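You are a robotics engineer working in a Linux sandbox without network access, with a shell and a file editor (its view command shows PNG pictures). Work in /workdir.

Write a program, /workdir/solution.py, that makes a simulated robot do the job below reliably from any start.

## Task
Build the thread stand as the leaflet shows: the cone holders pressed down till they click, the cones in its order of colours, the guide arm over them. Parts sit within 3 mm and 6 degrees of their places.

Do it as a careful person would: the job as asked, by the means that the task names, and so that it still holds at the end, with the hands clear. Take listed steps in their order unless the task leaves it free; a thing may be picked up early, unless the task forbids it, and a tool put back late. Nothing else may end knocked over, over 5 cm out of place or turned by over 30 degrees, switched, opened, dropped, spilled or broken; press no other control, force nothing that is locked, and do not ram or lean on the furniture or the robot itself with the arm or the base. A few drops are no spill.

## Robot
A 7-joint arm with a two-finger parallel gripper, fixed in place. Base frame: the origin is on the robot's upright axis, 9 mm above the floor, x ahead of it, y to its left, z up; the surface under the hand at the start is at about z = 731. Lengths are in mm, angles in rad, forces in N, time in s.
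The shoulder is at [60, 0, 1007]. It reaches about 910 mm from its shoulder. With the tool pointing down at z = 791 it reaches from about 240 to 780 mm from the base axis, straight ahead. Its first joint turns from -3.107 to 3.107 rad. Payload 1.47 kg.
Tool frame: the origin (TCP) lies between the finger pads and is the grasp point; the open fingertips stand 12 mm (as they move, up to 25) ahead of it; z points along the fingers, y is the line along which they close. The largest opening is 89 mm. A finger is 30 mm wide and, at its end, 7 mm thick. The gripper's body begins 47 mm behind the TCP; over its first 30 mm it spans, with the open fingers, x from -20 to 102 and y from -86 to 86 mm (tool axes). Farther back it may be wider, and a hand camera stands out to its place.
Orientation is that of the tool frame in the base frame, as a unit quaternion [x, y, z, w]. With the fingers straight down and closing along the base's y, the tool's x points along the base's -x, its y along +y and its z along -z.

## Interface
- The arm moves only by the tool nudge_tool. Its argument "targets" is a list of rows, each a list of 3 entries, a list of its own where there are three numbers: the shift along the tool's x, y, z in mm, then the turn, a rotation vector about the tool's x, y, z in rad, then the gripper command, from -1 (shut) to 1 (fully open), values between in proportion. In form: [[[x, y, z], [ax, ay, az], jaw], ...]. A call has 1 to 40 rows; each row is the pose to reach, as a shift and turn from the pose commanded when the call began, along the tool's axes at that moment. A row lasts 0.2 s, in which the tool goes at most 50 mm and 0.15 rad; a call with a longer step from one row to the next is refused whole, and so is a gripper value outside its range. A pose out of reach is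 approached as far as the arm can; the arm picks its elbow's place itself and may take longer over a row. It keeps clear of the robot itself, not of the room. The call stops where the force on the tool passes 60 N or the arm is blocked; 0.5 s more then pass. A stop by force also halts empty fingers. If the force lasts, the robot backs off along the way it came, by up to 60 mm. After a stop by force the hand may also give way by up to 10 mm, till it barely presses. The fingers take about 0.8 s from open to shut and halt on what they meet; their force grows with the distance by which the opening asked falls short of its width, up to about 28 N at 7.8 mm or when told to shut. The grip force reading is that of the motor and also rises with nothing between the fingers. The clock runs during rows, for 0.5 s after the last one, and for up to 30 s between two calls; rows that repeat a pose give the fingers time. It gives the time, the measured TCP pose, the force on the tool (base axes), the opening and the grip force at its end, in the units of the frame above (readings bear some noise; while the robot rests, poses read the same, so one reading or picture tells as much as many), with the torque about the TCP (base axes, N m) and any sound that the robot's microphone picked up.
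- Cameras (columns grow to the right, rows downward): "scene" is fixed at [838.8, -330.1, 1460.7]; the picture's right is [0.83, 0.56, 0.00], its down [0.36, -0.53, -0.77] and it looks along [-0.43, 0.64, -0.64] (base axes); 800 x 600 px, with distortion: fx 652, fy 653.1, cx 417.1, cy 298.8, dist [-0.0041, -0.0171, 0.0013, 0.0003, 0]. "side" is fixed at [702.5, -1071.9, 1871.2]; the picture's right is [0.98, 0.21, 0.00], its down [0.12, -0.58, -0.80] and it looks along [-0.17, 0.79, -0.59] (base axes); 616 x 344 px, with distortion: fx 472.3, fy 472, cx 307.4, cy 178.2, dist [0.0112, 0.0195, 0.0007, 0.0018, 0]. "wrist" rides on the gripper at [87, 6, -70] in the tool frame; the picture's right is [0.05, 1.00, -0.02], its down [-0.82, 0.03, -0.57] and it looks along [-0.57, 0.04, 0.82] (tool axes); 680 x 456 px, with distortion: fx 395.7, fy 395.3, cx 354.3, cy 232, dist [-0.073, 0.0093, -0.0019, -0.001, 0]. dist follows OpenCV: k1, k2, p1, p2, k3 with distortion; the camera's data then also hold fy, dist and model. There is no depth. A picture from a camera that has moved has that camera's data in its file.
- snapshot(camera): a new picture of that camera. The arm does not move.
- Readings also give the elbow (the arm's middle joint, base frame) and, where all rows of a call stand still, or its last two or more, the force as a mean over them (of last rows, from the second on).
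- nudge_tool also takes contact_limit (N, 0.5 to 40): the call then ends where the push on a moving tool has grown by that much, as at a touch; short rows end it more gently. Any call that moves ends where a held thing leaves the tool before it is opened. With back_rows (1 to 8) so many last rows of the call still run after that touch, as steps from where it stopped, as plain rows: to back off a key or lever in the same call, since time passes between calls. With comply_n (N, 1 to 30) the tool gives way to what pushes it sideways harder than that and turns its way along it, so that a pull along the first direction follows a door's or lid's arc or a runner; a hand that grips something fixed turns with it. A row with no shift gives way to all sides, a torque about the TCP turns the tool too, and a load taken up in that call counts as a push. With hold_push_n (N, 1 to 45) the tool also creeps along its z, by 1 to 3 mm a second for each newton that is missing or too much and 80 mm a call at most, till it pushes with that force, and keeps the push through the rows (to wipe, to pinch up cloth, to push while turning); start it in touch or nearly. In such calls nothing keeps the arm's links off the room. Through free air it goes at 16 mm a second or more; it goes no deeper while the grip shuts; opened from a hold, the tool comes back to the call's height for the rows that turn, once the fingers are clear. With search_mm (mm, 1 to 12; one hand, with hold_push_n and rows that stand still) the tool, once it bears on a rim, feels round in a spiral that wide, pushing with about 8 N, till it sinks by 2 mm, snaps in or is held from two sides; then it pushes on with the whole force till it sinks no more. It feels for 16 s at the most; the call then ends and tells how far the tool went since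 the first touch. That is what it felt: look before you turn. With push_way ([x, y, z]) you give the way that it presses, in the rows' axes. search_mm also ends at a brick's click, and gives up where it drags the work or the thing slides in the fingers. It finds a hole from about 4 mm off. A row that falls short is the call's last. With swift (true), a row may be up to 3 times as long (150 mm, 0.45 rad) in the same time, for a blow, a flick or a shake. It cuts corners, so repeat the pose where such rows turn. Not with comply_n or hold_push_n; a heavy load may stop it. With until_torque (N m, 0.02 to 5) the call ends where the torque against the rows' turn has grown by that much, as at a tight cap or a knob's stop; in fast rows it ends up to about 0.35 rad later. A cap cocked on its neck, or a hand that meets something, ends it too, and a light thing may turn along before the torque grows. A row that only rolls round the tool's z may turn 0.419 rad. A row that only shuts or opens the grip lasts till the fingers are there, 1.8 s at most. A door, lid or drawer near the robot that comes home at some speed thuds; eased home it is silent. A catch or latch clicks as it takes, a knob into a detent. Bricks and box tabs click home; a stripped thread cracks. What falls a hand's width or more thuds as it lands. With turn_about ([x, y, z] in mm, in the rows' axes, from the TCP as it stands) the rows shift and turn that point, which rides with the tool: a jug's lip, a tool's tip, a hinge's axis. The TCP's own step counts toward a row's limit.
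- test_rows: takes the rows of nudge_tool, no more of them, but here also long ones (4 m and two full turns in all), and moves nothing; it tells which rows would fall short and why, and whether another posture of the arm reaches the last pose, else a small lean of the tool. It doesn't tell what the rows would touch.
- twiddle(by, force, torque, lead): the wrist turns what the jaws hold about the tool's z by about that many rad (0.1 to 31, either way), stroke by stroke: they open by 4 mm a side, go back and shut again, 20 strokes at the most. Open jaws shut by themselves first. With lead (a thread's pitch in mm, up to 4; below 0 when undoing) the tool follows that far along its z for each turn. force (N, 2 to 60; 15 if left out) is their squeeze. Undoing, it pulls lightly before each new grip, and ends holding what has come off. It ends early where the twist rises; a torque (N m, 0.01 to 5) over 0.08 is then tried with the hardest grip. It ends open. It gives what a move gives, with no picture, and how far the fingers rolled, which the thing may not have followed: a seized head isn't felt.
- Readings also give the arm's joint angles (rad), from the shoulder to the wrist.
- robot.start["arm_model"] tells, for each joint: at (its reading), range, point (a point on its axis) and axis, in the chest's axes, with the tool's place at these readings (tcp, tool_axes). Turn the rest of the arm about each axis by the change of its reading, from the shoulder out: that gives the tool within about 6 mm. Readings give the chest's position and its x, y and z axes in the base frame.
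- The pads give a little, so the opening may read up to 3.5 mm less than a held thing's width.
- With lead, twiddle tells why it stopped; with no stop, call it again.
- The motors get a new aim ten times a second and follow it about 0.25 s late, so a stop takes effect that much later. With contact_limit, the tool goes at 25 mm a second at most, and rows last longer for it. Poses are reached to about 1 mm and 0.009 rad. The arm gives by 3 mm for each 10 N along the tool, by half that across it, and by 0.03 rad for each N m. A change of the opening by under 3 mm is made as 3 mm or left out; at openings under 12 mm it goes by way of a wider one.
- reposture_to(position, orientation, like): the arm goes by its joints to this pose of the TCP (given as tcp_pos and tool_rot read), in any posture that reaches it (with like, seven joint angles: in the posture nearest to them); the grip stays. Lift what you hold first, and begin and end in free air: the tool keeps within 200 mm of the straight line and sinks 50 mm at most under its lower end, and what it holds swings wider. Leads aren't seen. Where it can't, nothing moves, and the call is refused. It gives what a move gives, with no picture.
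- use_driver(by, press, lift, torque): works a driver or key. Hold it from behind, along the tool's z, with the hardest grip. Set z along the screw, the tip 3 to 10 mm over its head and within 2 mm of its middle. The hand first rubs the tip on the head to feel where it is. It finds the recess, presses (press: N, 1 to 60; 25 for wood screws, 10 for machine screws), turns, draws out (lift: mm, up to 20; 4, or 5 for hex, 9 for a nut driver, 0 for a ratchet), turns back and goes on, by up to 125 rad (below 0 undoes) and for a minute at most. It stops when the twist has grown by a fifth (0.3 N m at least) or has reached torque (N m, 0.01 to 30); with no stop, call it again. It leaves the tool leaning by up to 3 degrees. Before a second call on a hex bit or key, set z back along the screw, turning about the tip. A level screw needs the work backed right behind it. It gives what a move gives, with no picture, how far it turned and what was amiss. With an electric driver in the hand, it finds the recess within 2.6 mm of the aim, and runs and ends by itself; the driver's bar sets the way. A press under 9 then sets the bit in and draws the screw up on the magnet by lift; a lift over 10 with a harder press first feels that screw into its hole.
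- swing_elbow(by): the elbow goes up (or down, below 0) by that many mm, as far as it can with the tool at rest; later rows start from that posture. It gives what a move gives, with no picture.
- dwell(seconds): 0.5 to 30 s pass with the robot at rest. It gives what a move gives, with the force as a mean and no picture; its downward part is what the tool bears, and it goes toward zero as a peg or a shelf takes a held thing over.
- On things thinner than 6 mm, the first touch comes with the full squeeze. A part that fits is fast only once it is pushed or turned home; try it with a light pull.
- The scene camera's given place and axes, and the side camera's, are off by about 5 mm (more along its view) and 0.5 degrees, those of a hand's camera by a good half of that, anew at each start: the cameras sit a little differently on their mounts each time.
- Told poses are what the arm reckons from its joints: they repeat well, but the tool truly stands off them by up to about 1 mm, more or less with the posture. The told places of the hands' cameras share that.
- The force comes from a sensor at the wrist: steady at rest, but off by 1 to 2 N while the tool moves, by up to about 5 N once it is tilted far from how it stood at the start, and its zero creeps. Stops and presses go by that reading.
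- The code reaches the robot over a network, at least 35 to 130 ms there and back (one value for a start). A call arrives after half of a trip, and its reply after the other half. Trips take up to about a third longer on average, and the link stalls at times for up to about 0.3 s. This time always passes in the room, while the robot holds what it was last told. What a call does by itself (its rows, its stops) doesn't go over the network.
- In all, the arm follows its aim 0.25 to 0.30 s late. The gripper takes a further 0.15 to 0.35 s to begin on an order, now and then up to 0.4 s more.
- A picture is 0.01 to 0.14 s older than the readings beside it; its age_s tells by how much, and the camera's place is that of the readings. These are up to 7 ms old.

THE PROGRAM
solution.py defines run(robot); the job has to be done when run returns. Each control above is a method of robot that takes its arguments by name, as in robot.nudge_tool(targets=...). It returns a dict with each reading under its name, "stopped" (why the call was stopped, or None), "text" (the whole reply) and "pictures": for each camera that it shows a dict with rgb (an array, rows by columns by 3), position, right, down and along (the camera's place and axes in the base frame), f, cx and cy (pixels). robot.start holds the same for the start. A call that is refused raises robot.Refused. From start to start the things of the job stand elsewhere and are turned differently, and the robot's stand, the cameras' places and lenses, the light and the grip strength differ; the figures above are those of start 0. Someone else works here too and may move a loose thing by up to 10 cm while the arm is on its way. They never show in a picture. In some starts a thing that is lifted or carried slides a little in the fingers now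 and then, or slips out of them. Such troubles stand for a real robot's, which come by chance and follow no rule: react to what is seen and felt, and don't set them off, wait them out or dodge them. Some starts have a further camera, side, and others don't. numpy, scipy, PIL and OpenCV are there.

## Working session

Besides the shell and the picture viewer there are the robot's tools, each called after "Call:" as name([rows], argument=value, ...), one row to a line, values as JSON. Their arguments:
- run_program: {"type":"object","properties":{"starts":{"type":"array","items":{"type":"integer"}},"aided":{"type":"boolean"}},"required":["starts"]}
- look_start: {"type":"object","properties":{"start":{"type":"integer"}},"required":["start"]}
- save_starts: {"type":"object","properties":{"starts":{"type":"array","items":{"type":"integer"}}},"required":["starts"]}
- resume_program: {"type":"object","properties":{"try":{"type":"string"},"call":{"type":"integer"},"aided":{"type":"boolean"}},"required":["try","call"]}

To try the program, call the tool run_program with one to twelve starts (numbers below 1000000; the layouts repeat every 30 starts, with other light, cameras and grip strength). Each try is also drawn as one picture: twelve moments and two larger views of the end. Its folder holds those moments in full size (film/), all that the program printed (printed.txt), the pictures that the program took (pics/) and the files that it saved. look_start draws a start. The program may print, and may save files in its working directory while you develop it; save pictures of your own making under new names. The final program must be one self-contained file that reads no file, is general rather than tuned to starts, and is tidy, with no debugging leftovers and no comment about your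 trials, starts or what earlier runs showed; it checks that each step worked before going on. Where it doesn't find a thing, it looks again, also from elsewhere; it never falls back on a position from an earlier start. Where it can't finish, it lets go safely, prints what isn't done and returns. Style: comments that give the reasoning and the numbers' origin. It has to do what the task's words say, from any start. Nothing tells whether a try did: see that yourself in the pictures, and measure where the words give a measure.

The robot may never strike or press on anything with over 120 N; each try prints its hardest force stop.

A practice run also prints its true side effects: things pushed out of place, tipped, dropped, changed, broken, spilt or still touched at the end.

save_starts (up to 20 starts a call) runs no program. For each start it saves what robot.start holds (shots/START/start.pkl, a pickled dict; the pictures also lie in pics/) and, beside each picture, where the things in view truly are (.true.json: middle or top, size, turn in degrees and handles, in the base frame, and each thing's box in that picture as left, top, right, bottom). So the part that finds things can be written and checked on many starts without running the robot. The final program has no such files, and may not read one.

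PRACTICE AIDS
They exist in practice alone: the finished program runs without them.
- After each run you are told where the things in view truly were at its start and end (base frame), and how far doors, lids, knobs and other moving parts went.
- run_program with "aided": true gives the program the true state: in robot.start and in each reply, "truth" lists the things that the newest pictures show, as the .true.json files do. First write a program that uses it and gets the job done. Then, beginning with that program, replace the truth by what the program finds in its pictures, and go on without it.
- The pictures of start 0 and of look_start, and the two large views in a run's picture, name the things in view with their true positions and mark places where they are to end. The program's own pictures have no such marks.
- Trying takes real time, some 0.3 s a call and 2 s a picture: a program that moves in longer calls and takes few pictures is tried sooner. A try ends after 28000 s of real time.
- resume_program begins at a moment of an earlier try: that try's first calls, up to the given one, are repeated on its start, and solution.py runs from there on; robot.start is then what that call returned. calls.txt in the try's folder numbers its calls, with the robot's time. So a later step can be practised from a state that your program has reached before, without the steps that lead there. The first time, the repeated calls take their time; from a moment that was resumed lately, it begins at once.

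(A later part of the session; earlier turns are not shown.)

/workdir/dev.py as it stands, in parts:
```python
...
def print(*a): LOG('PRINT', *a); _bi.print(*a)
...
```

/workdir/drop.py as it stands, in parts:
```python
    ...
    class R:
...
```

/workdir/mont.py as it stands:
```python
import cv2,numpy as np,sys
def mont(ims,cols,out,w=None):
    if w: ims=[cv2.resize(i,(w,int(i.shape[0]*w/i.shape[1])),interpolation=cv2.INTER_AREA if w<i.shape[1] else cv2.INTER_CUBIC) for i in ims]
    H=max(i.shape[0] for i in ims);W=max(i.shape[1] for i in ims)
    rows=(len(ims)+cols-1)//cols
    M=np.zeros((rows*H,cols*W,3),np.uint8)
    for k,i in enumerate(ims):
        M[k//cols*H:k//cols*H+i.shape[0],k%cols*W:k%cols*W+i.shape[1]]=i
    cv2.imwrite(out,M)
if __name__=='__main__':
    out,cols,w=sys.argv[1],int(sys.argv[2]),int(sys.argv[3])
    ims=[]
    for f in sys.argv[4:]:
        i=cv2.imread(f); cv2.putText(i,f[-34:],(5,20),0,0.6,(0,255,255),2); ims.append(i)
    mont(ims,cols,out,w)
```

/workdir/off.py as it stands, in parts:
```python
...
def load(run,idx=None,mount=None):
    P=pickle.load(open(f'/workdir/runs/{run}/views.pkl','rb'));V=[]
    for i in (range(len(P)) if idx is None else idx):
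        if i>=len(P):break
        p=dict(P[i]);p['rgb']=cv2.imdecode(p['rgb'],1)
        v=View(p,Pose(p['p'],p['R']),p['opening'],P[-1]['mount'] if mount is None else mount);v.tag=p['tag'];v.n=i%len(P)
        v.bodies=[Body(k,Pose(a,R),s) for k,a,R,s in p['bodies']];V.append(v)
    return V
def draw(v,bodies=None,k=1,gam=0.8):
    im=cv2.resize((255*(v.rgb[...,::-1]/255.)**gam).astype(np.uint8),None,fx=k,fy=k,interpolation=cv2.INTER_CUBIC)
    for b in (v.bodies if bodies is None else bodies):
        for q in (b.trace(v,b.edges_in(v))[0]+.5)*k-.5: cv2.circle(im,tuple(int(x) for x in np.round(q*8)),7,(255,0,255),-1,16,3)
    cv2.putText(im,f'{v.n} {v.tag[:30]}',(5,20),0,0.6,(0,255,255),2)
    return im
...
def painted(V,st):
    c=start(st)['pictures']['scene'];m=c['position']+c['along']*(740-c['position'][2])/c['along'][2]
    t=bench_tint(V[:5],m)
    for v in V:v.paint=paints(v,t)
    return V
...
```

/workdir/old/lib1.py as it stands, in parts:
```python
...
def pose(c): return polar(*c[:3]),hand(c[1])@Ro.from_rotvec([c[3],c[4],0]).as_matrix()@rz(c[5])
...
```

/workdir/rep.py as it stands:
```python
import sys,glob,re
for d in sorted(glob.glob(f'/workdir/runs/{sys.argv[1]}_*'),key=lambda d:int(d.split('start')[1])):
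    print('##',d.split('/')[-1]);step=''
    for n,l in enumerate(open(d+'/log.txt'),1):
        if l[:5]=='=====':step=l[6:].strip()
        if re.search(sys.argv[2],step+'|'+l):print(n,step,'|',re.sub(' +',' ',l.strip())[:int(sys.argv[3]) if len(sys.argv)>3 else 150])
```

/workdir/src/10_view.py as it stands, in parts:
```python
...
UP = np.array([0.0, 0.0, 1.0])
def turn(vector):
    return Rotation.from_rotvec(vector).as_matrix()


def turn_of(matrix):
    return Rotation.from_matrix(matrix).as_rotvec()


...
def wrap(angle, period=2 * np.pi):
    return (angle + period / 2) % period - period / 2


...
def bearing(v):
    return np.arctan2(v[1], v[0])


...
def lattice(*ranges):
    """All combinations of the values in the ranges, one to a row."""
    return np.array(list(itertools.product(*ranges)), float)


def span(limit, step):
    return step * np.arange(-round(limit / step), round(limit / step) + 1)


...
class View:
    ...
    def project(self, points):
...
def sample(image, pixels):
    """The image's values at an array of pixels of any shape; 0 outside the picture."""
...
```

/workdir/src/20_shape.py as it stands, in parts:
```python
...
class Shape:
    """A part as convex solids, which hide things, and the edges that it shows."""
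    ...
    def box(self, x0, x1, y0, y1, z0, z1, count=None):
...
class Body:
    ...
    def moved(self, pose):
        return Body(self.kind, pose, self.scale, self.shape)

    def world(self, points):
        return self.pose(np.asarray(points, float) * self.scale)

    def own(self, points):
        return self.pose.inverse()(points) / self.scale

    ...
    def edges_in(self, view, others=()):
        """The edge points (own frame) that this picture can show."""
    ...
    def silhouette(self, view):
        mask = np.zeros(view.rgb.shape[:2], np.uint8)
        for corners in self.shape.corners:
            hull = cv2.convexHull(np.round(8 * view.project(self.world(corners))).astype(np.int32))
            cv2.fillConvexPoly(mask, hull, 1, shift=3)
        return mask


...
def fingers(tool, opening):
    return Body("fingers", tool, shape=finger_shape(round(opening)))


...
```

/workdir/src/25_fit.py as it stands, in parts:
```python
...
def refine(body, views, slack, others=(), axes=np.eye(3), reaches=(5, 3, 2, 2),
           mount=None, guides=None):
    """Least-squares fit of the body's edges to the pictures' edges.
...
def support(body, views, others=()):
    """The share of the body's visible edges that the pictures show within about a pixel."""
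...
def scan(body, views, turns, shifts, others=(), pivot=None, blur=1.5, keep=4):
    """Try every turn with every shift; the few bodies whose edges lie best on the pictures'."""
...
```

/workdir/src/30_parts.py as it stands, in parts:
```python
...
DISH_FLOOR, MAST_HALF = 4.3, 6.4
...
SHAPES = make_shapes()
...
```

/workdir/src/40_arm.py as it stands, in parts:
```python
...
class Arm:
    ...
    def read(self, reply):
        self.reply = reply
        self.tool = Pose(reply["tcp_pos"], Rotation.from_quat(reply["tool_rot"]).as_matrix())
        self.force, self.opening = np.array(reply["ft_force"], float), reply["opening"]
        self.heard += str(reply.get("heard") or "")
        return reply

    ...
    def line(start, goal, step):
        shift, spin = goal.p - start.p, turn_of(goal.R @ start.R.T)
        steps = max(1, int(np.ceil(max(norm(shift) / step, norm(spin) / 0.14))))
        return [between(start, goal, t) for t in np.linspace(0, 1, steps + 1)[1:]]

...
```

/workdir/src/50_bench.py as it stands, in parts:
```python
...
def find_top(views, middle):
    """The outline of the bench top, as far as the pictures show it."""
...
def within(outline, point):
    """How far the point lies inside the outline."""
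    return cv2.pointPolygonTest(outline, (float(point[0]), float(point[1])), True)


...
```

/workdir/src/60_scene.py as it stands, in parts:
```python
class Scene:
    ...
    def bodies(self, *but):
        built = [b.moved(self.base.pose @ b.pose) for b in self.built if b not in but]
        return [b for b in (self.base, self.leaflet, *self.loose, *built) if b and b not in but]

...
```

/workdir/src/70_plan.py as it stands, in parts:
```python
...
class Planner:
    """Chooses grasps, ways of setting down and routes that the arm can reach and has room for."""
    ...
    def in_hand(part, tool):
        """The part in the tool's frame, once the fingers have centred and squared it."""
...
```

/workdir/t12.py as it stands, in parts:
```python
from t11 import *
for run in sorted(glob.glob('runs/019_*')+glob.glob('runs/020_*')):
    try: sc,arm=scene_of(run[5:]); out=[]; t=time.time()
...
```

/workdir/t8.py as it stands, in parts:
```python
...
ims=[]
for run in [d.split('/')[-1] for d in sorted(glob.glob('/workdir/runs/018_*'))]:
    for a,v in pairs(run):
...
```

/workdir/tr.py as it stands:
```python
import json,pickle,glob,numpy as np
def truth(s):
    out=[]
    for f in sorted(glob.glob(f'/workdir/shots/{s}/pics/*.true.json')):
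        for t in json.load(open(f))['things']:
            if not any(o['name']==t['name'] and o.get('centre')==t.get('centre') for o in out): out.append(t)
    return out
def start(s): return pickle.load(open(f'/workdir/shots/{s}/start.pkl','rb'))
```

View /workdir/v/a.png

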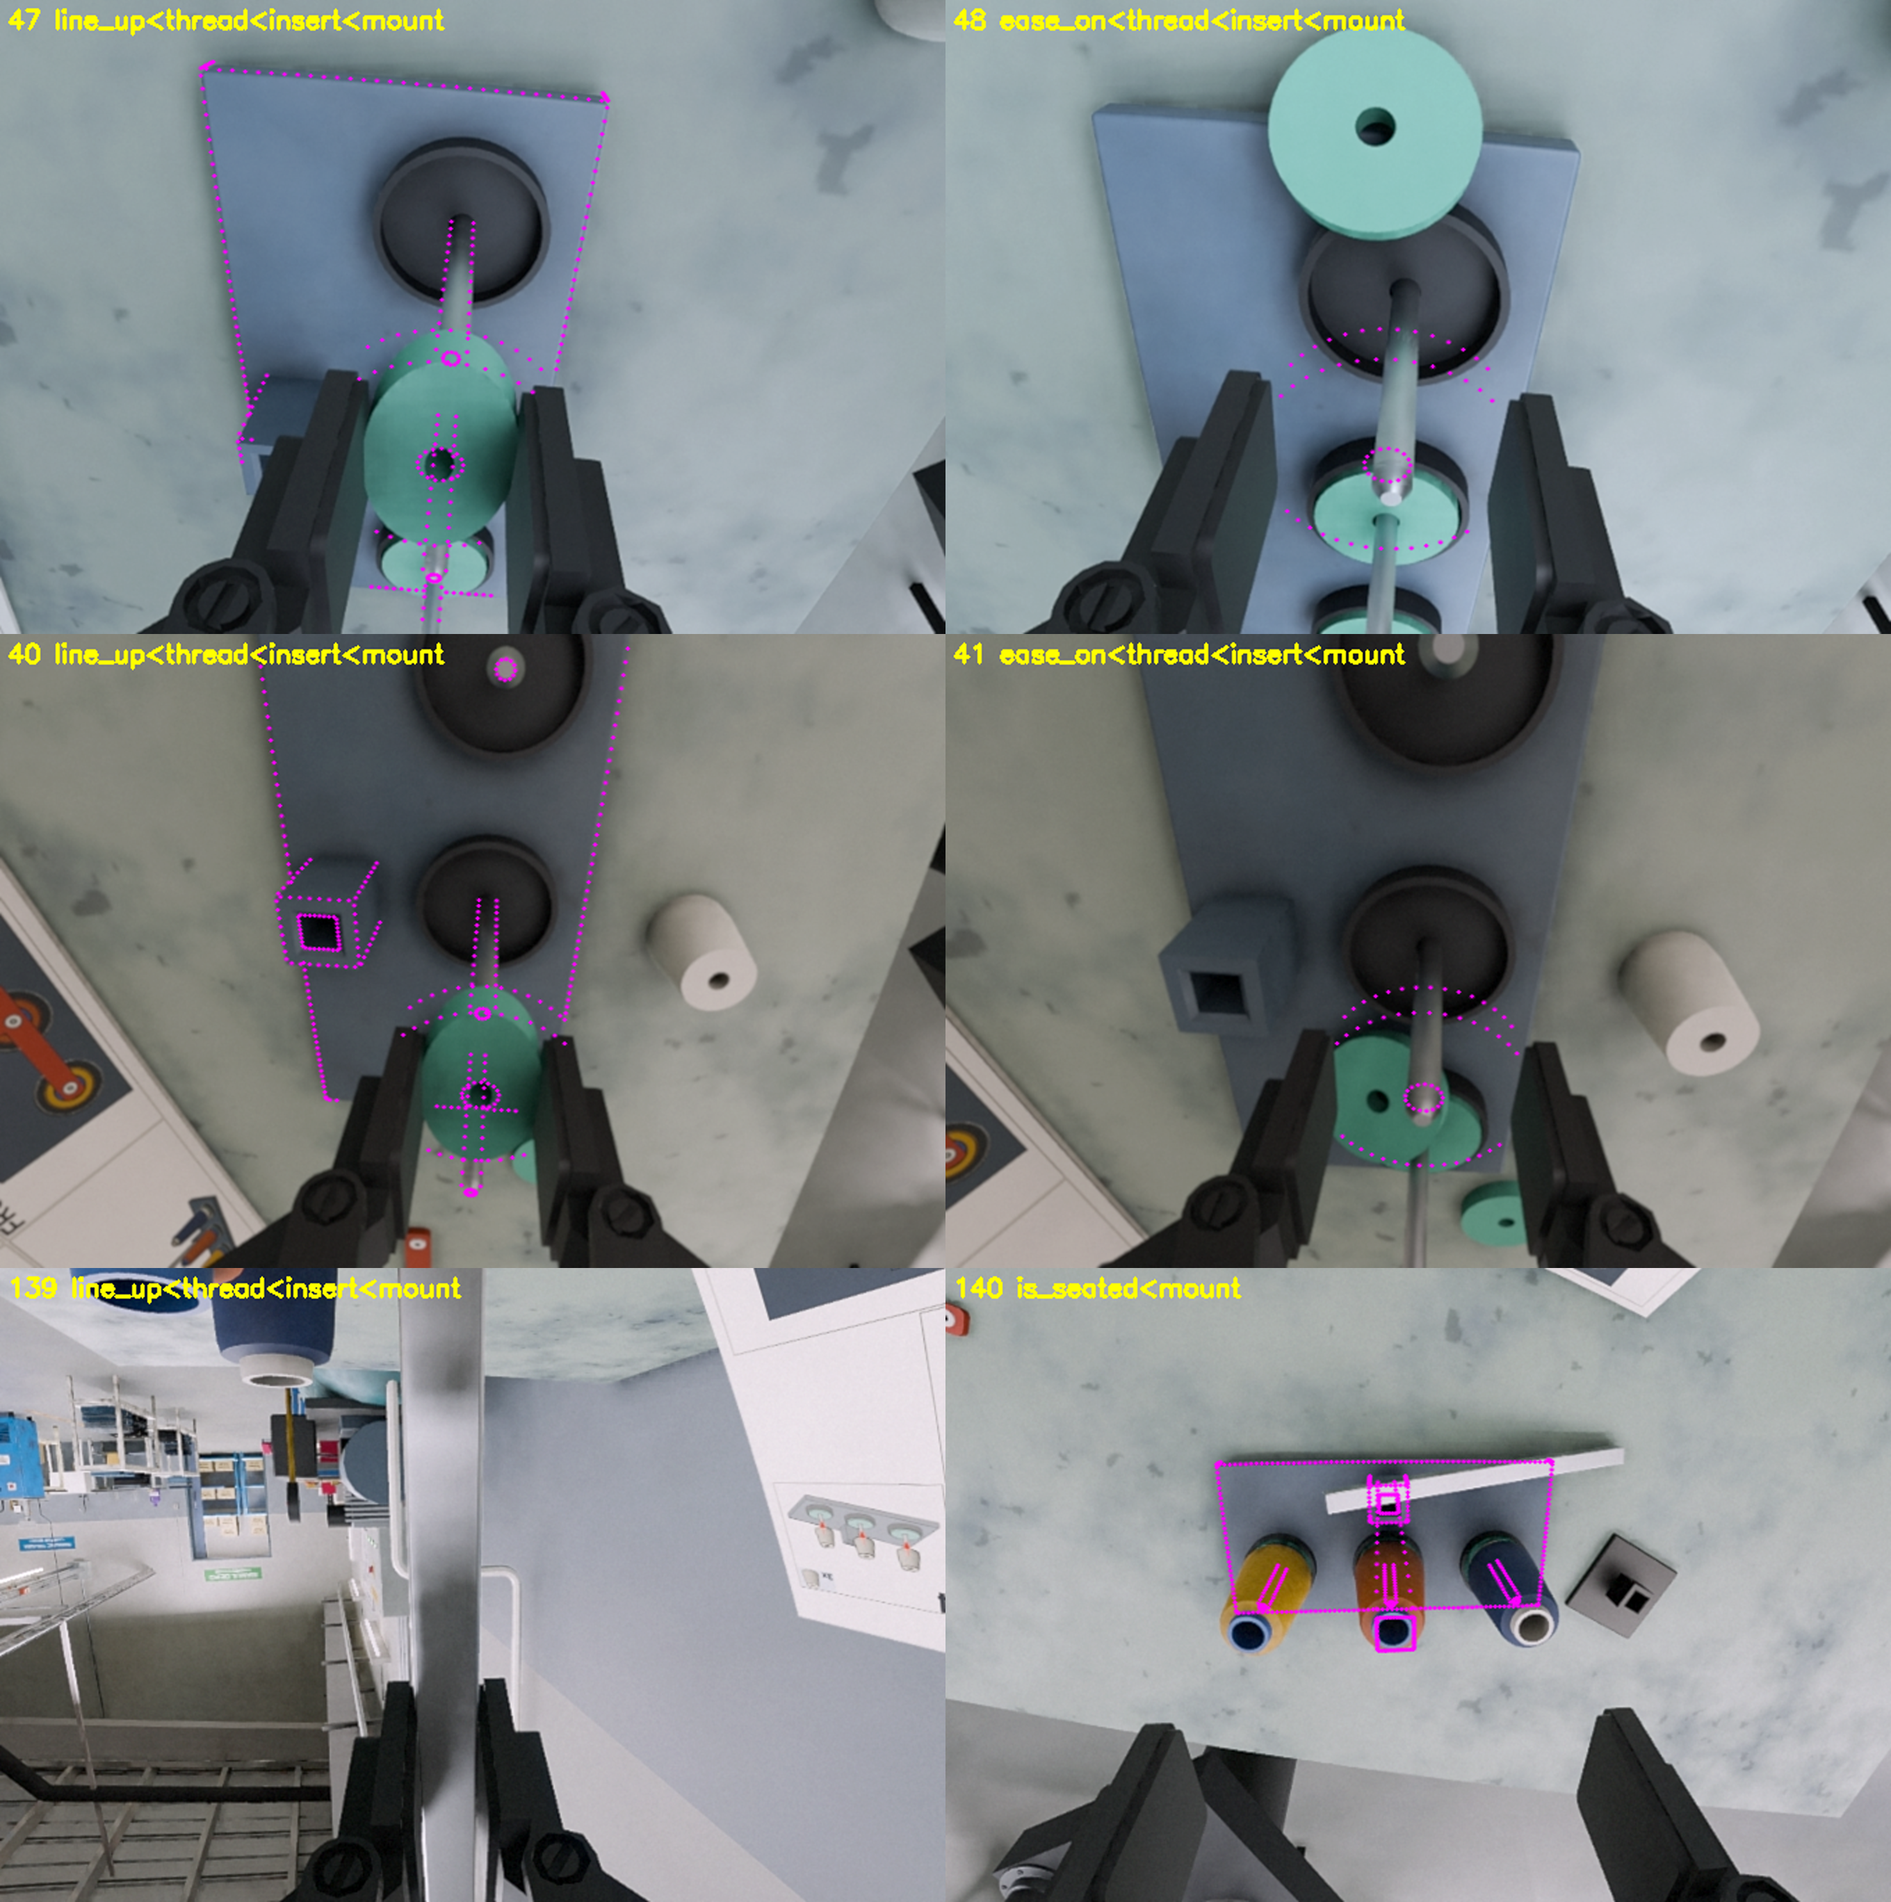

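```bash
cd /workdir && python3 - <<'E'
from off import *
for run in ('020_start14','022_start7'):
    P=pickle.load(open(f'runs/{run}/views.pkl','rb'))
    base=[b for b in P[0]['bodies'] if b[0]=='base'][0]
    print(run,[(p['bodies'][0][0][:3],round(float(np.degrees(wrap(bearing(p['R'][:,0])-bearing(base[2][:,0])))))) for p in P if p['tag'].startswith('line_up') and p['bodies']])
V=painted(load('022_start13',range(10)),13)
c=start(13)['pictures']['scene'];m=c['position']+c['along']*(740-c['position'][2])/c['along'][2]
top=find_top(V,m); print(m,within(top,[320,-473]),top.reshape(-1,2).round().tolist())
ims=[]
for v in (V[0],V[5]):
    im=draw(v); q=v.project(np.column_stack([top.reshape(-1,2),735+0*top[:,0,0]])); cv2.polylines(im,[q.astype(np.int32)],True,(0,255,0))
    ims+=[im,cv2.cvtColor((255*v.paint['white']).astype(np.uint8),8)]
mont(ims,2,'/workdir/v/b.png',600)
E
grep -c "FEEL" runs/02[12]_*/log.txt | tr '\n' ' '
```

```text
020_start14 [('dis', 0), ('dis', 0), ('dis', 0), ('dis', 0), ('cus', 0), ('cus', 0), ('cus', 0), ('hol', 0), ('hol', 0), ('hol', 0), ('gol', 0), ('rus', 0), ('nav', 0), ('mas', 0), ('mas', 0), ('gui', 91)]
022_start7 [('dis', 0), ('dis', 0), ('dis', 0), ('cus', 0), ('cus', 0), ('cus', 0), ('hol', 0), ('hol', 0), ('hol', 0), ('gol', 0), ('rus', 0), ('nav', 0), ('bas', 91), ('bas', 90), ('bas', 92), ('bas', 91), ('bas', 91), ('bas', 90), ('gui', 180)]
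[437.54 -12.17 740.  ] -52.188700154110286 [[978.0, -552.0], [973.0, -337.0], [968.0, -232.0], [893.0, 638.0], [858.0, 638.0], [463.0, 633.0], [393.0, 628.0], [338.0, 623.0], [268.0, 303.0], [268.0, 13.0], [298.0, -307.0], [463.0, -647.0], [478.0, -652.0], [833.0, -652.0], [943.0, -617.0], [978.0, -587.0]]
runs/021_start15/log.txt:3 runs/021_start26/log.txt:3 runs/021_start89/log.txt:4 runs/022_start1/log.txt:3 runs/022_start10/log.txt:3 runs/022_start13/log.txt:0 runs/022_start18/log.txt:4 runs/022_start20/log.txt:3 runs/022_start23/log.txt:0 runs/022_start4/log.txt:3 runs/022_start7/log.txt:3 
```

View /workdir/v/b.png

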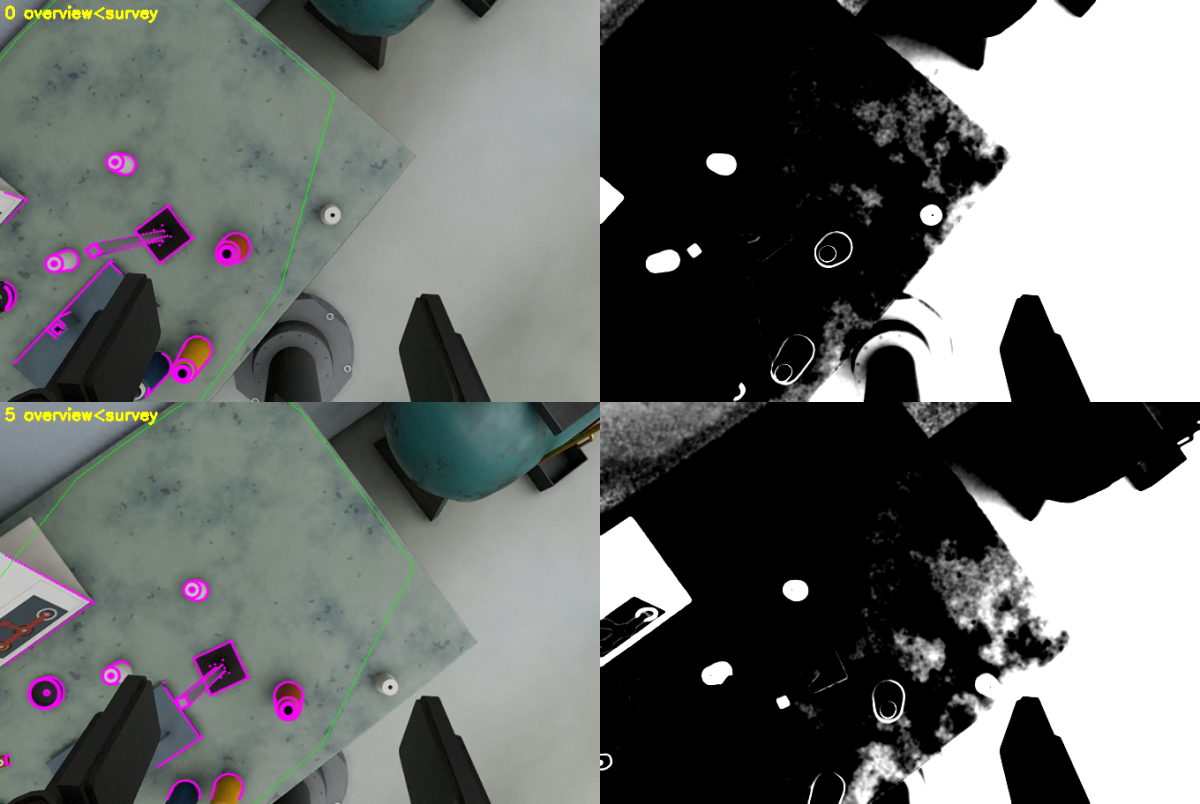

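```bash
cd /workdir && python3 - <<'E'
from off import *
import re
ims=[]
for run in sorted(glob.glob('runs/020_*')+glob.glob('runs/022_*')+glob.glob('runs/018_*')):
    st=int(run.split('start')[1]); V=painted(load(run[5:],range(5)),st%30)
    base=V[0].bodies[0]; c=start(st%30)['pictures']['scene'];m=c['position']+c['along']*(740-c['position'][2])/c['along'][2]
    top=find_top(V,m); rect=cv2.boxPoints(cv2.minAreaRect(top))
    x,y=np.meshgrid(span(900,7),span(900,7)); pts=m+np.dstack([x,y,0*x]); S=np.zeros(x.shape+(3,));N=np.zeros(x.shape)
    for v in V:
        q=v.project(pts); f=sample(1-fingers(v.tool,v.opening).silhouette(v),q); S+=sample(v.rgb,q)*f[...,None]; N+=f
    im=np.ascontiguousarray((S/np.maximum(N,1)[...,None])[...,::-1].astype(np.uint8))
    for o,col in((top.reshape(-1,2),(0,255,0)),(rect,(0,0,255))): cv2.polylines(im,[((o-m[:2]+900)/7).astype(np.int32)],True,col)
    cv2.putText(im,str(st),(5,20),0,0.6,(0,255,255),2); ims.append(im)
mont(ims,7,'/workdir/v/b.png',230)
for run in sorted(glob.glob('runs/02[012]_*')):
    L=open(run+'/log.txt').read()
    print(run[5:],[m for m in re.findall(r'FEEL (\S+)',L)][:5],end='; ')
E
```

```text
020_start100 ['1.156', '0.543', '-1.644']; 020_start14 ['0.704', '-0.114', '0.445']; 020_start15 ['1.259', '1.595', '0.707']; 020_start16 ['0.287', '0.416', '0.334']; 020_start17 ['0.667', '1.149', '1.062']; 020_start22 ['0.538', '2.066', '1.082']; 020_start26 ['-2.014', '-0.702', '-0.792']; 020_start27 ['0.91', '0.568', '0.172']; 020_start28 ['0.996', '0.563', '-0.14']; 020_start65 ['-0.253', '-0.727', '-0.741']; 020_start79 ['0.197', '1.264', '0.556']; 020_start89 ['0.129', '0.241', '1.036']; 021_start15 ['0.672', '1.022', '0.5']; 021_start26 ['0.102', '-0.038', '0.139']; 021_start89 ['0.747', '-3.964', '1.734', '1.023'];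 022_start1 ['0.691', '1.127', '0.439']; 022_start10 ['-0.261', '-1.169', '0.38']; 022_start13 []; 022_start18 ['-0.113', '0.546', '0.169', '-0.373']; 022_start20 ['-1.067', '-0.174', '-0.156']; 022_start23 []; 022_start4 ['0.444', '0.438', '0.813']; 022_start7 ['-0.012', '0.126', '0.605']; 
```

View /workdir/v/b.png

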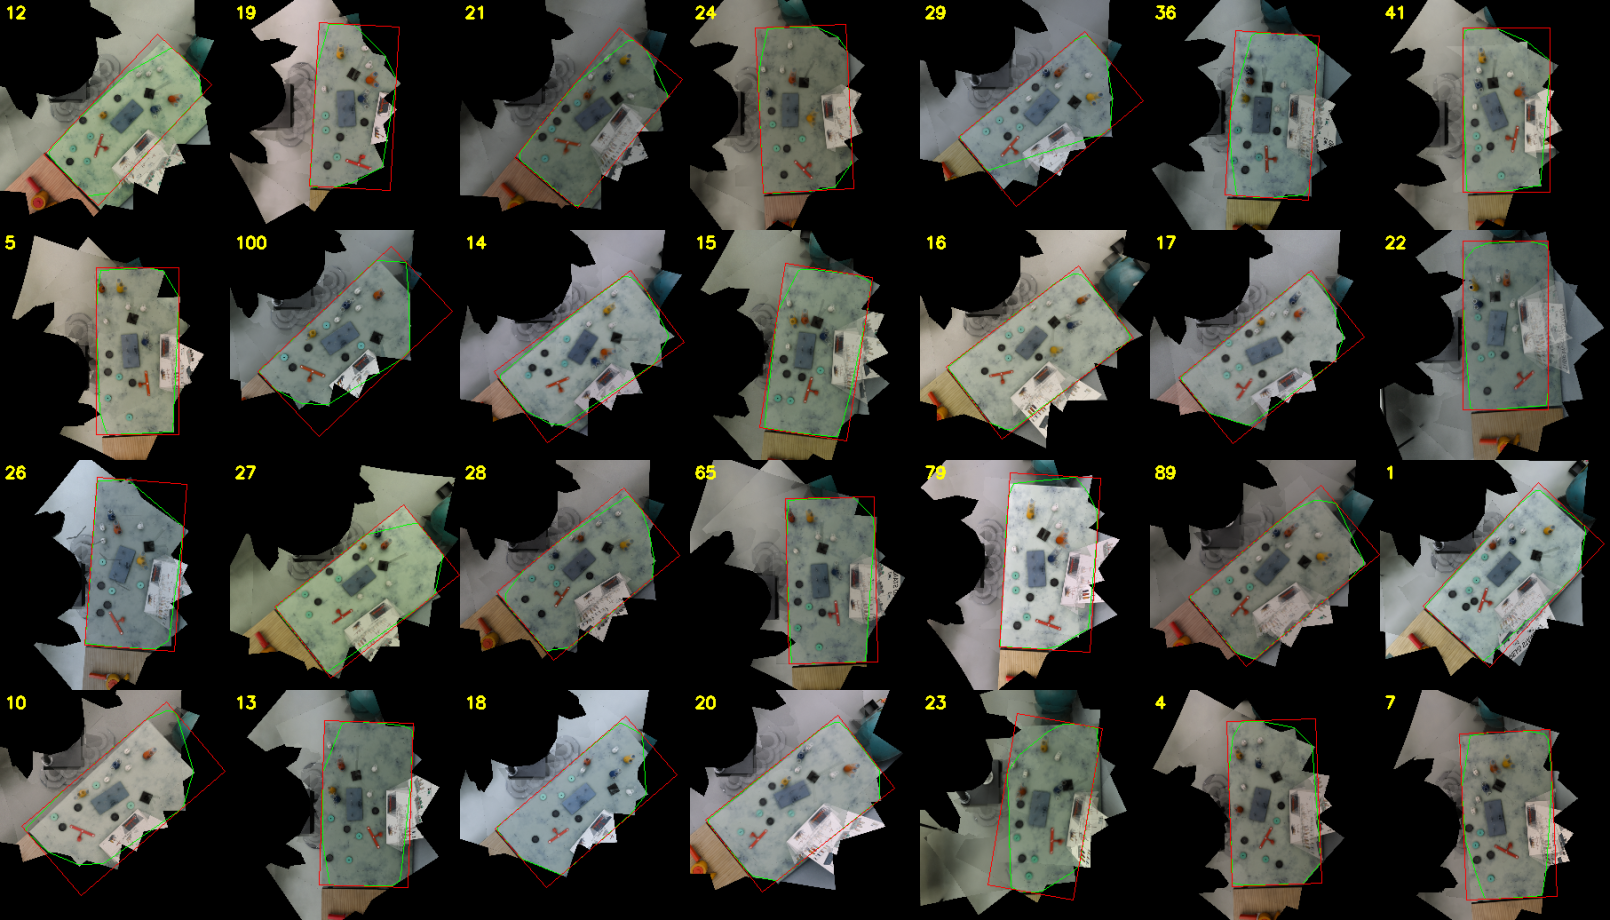

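```bash
cd /workdir && cat > t15.py <<'E'
from off import *
ims=[]
for run in ('021_start89','022_start4','022_start7','022_start10','022_start20'):
    P=pickle.load(open(f'runs/{run}/views.pkl','rb'))
    for i,p in enumerate(P[:-1]):
        if p['tag'].startswith('pick') and p['bodies'] and p['bodies'][0][0]=='mast' and abs(p['bodies'][0][2][2,2])<0.8 and P[i+1]['tag'].startswith('line_up'):
            a,v=load(run,[i,i+1]); b=a.bodies[0]; b.shape=SHAPES['fallen mast']
            held=Planner.in_hand(b,a.tool); body=held.moved(v.tool@held.pose); across=v.tool.R[:,1]
            axes=np.column_stack([np.cross(across,UP),across,UP])
            dense=Shape().box(-MAST_HALF,MAST_HALF,-MAST_HALF,MAST_HALF,0,241,5)
            for x,y in lattice((-MAST_HALF,MAST_HALF),(-MAST_HALF,MAST_HALF)): dense.line((x,y,0),(x,y,241),100)
            body.shape=dense
            print(run,i+1,'lean',round(np.arccos(-v.tool.R[2,2]),2),'cam',body.own(v.camera.p),'vis',body.edges_in(v)[:,2].min(),body.edges_in(v)[:,2].max())
            for t in scan(body,[v],[turn(x*across) for x in span(0.42,0.03)],lattice(span(6,1.5),span(1.5,.5),[0])@axes.T,(),body.world([0,0,155]),1.5,3)+[body]:
                r=refine(t,[v],[20,2,0,0.02,0.15,0.02,0],axes=axes,reaches=(8,5,3,2))
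                print('   swing',np.degrees(turn_of(r.pose.R@body.pose.R.T))@axes,'grip',(r.world([0,0,155])-body.world([0,0,155]))@axes,'foot',(r.pose.p-body.pose.p)@axes,round(support(r,[v]),2))
            ims.append(draw(v,[body]))
mont(ims,3,'v/a.png',520)
E
python3 t15.py; python3 rep.py 022 "mast.*(RIM|OVER SEAT|PLACED)" 100;  python3 rep.py 021 "mast.*(RIM|OVER SEAT|PLACED)" 100
```

```text
021_start89 94 lean 1.56 cam [-82.36   1.81 243.9 ] vis 87.965 241.0
   swing [-0.02  2.11  0.24] grip [-1.1   0.3   0.17] foot [-7.1   0.23  0.26] 0.83
   swing [-0.09  1.4  -0.09] grip [-0.45  0.27  0.02] foot [-4.43  0.01  0.06] 0.84
   swing [ 0.14  4.33 -0.07] grip [-3.33  0.5   0.68] foot [-15.62   0.89   1.1 ] 0.76
   swing [-0.12  1.13 -0.18] grip [-0.16  0.25 -0.02] foot [-3.36 -0.1   0.  ] 0.85
022_start4 91 lean 1.56 cam [-86.18  -4.61 249.76] vis 174.725 241.0
   swing [ 0.12  0.16 -0.98] grip [ 0.7   0.48 -0.  ] foot [ 0.28  0.81 -0.  ] 0.81
   swing [-0.02  2.08 -1.19] grip [-1.35  0.35  0.17] foot [-6.79  0.37  0.27] 0.77
   swing [ 0.12 -5.44 -0.98] grip [ 5.46  0.44 -0.07] foot [19.63  0.63  0.6 ] 0.78
   swing [ 0.11  0.2  -1.  ] grip [ 0.62  0.46 -0.  ] foot [ 0.09  0.74 -0.  ] 0.81
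022_start7 84 lean 1.44 cam [-65.67  -6.2  245.35] vis 172.315 237.385
   swing [ 0.03  2.12 -0.67] grip [4.68 0.71 0.18] foot [-1.29  0.84  0.29] 0.89
   swing [ 0.01  2.36 -0.7 ] grip [4.39 0.69 0.52] foot [-2.26  0.76  0.65] 0.89
   swing [ 0.04  1.91 -0.68] grip [ 4.88  0.72 -0.09] foot [-0.51  0.86  0.  ] 0.88
   swing [ 0.03  2.   -0.68] grip [ 4.77  0.7  -0.1 ] foot [-0.88  0.81  0.  ] 0.89
022_start10 90 lean 1.4 cam [96.93  5.63 81.24] vis 71.095 201.23499999999999
   swing [-0.02  0.04 -0.71] grip [-3.18 -0.77 -0.  ] foot [-3.29 -0.82 -0.  ] 0.83
   swing [-0.04  0.12 -0.7 ] grip [-3.11 -0.76 -0.  ] foot [-3.46 -0.85 -0.  ] 0.83
   swing [-0.   -0.07 -0.69] grip [-3.21 -0.78  0.08] foot [-3.02 -0.79  0.08] 0.84
   swing [-0.01 -0.06 -0.71] grip [-3.28 -0.78 -0.  ] foot [-3.1 -0.8 -0. ] 0.83
022_start20 139 lean 1.27 cam [106.74   1.35  97.45] vis 59.045 143.39499999999998
   swing [ 0.01 10.41  0.  ] grip [-2.31 -0.59  1.86] foot [-29.7   -0.56   4.4 ] 0.85
   swing [ 0.03 10.47 -0.  ] grip [-2.33 -0.61  0.81] foot [-29.88  -0.53   3.38] 0.85
   swing [ 0.04  9.44 -0.  ] grip [-3.68 -0.62 -1.45] foot [-28.53  -0.51   0.63] 0.83
   swing [0.03 8.33 0.02] grip [-4.85 -0.59 -1.63] foot [-26.83  -0.53  -0.  ] 0.83
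022_start20 159 lean 1.26 cam [-63.84   1.35 263.4 ] vis 1.205 241.0
   swing [ 0.02 -0.56  0.21] grip [-0.26 -0.16  0.26] foot [ 1.23 -0.09  0.26] 0.73
   swing [ 0.01 -0.38  0.23] grip [ 0.48 -0.22  1.07] foot [ 1.49 -0.18  1.07] 0.75
   swing [-0.03 -1.04  0.07] grip [-0.09 -0.17 -0.02] foot [ 2.65 -0.26  0.  ] 0.7
   swing [-0.04 -1.07  0.1 ] grip [-0.04 -0.18 -0.02] foot [ 2.79 -0.29  0.  ] 0.69
## 022_start1
## 022_start4
704 mast 0 | OVER SEAT [ 0.35 -0.61 -2.73] 0
715 mast 0 | PLACED mast [ 0.81 -0.52 -1.27] 0.56 0.824 None
## 022_start7
627 mast 0 | RIM -0.891 [0. 0. 0.]
653 mast 0 | RIM -0.491 [2.5 0. 0. ]
683 mast 0 | OVER SEAT [ 1.77 0.22 -2.46] 0
691 mast 0 | PLACED mast [ 3.06 -0.65 3.07] 0.256 0.891 None
705 mast 0 | PLACED mast [ 1.98 -0.83 -0.77] 0.583 0.821 None
## 022_start10
692 mast 0 | OVER SEAT [0.44 0.71 0.91] 0
699 mast 0 | PLACED mast [ 0.04 0.57 -3.54] 0.322 0.823 None
## 022_start13
## 022_start18
## 022_start20
1055 mast 0 | OVER SEAT [ 2.02 -0.42 -4.53] 0
1062 mast 0 | PLACED mast [ 0.11 2.94 -4.69] 0.073 0.515 None
1070 mast 0 | PLACED mast [ 0.94 4.06 -2.86] 0.079 0.501 None
1190 mast 0 | OVER SEAT [-0.1 0.72 -1.29] 0
1197 mast 0 | PLACED mast [-0.21 -0.93 -2.96] 0.236 0.868 None
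## 022_start23
## 021_start15
1132 mast 0 | PLACED mast [ 4.43 -2.14 -2.48] 0.227 0.561 None
## 021_start26
## 021_start89
695 mast 0 | OVER SEAT [ 0.25 0.43 -0.23] 0
703 mast 0 | PLACED mast [ 0.48 0.1 -0.13] 0.136 0.885 None
```

View /workdir/v/a.png

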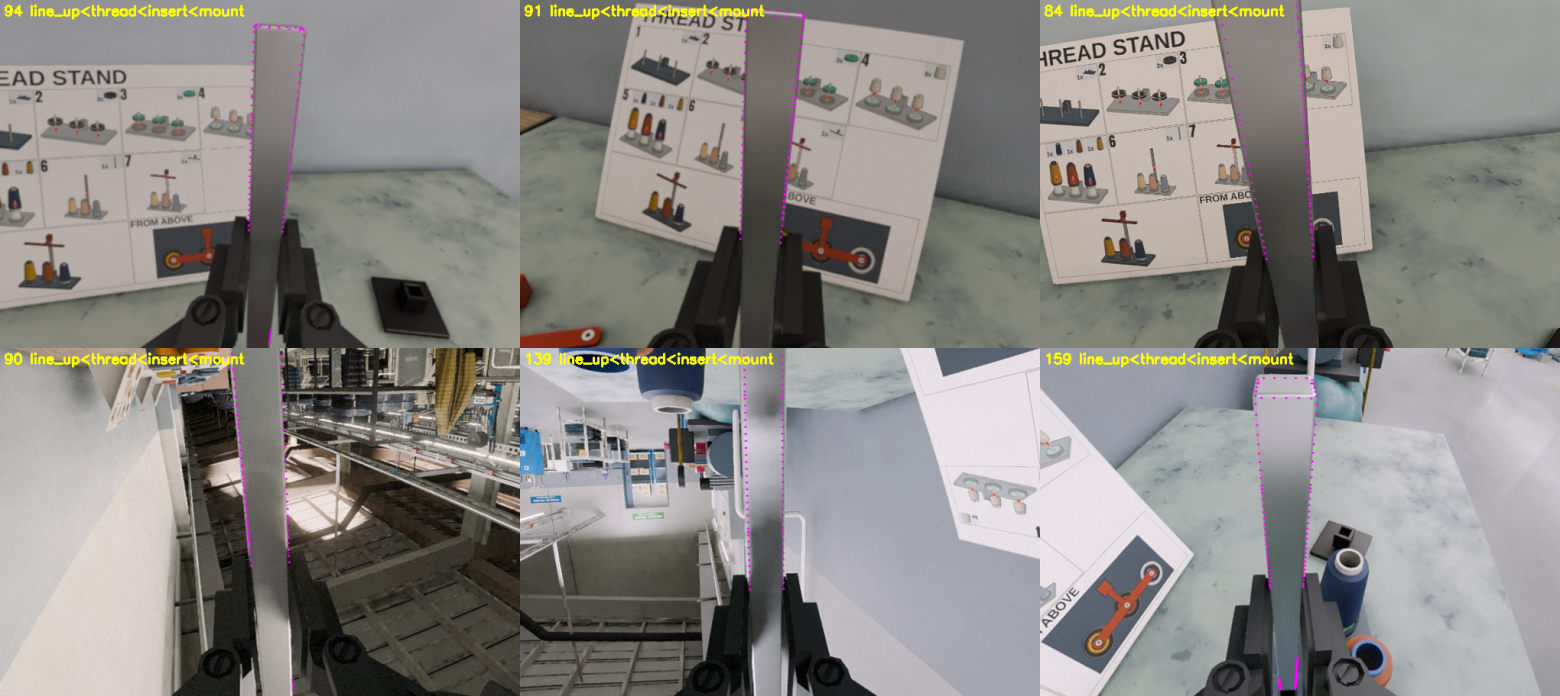

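```bash
cd /workdir && cat slips.py | head -30; for r in 017 018 019 020 021 022; do python3 slips.py $r; done 2>&1 | cut -c1-170; grep -h "PLACED mast\|PLACED guide" runs/0{18,19,20,21,22}_*/log.txt | awk '{print $(NF-1), $2}' | sort -n | head -14 | tr '\n' ' '
```

```text
import glob,re,sys
for d in sorted(sum((glob.glob(f'runs/{r}_*') for r in sys.argv[1:]),[])):
    L=open(d+'/log.txt').read().split('\n')
    for i,l in enumerate(L):
        if l[:5]=='=====':step=l[6:]
        if 'PRINT' in l and 'slipped' in l:
            g=next(x for x in L[i::-1] if 'shut_on' in x);s=next(x for x in L[i::-1] if 'stopped' in x)
            P=lambda s:[float(x) for x in re.findall(r'\[([^\]]*)\]',s)[0].split()]
            an=[x for x in L[i:i+120] if x[:4]=='ANEW'][:1];gr=[x for x in L[i:] if x[:5]=='GRASP'][:1]
            e=[round(a-b) for a,b in zip(P(an[0].replace(',',' ')),P(g))]+[an[0].split()[-1][:4]] if an and 'None' not in an[0] else None
            print(d[5:],step,'dt',round(float(s.split()[0])-float(g.split()[0]),1),[round(a-b) for a,b in zip(P(s),P(g))],'thud' in s,'->',e,gr and gr[0][-22:])
018_start41 dish 0 dt 2.2 [2, -9, 138] True -> [5, -13, -20, '0.05'] .     0.     0.  ] 0.0
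018_start41 cushion 1 dt 2.3 [-4, -15, 136] False -> [-3, -6, -20, '0.0)'] .     0.    -0.  ] 0.0
018_start41 rust 0 dt 2.5 [-46, 47, 111] True -> [13, 169, -64, '1.67'] 2   0.2   -2.3 ] 2.952
020_start100 holder -1 dt 3.6 [-80, 142, 135] True -> [12, 66, -23, '1.67']     0.    -0.52] 0.262
020_start100 guide 0 dt 2.4 [-3, -21, 159] False -> [2, 5, -22, '0.0)'] 6   0.54  -0.46] 4.828
020_start15 cushion 0 dt 3.6 [140, -161, 136] True -> [121, -128, -19, '0.0)'] .     0.    -0.  ] 0.0
020_start15 holder 0 dt 1.9 [3, 1, 135] False -> [44, -56, -23, '1.67'] 3   0.07  -1.05] 2.211
020_start16 rust 0 dt 5.4 [-187, 189, 287] True -> [-50, 35, -62, '1.67']     0.     0.16] 0.082
020_start17 cushion 0 dt 1.8 [0, -1, 86] False -> [1, -1, -21, '0.0)'] .     0.     0.  ] 0.0
020_start28 holder 0 dt 5.5 [-152, 265, 259] True -> [-108, 111, -23, '1.67']     0.    -2.36] 1.178
021_start15 cushion -1 dt 2.4 [22, -50, 112] True -> [13, -24, -20, '0.0)'] .     0.    -0.  ] 0.0
021_start15 cushion -1 dt 4.4 [153, -196, 116] True -> [141, -167, -19, '0.0)'] .     0.    -0.  ] 0.0
021_start15 holder 1 dt 2.0 [-1, -2, 44] False -> [100, -87, -14, '1.67'] 2   0.09   0.93] 1.365
0.23 guide 0.334 guide 0.396 guide 0.479 guide 0.501 mast 0.515 mast 0.561 mast 0.7 mast 0.717 mast 0.727 mast 0.729 mast 0.749 guide 0.752 mast 0.755 guide 
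```

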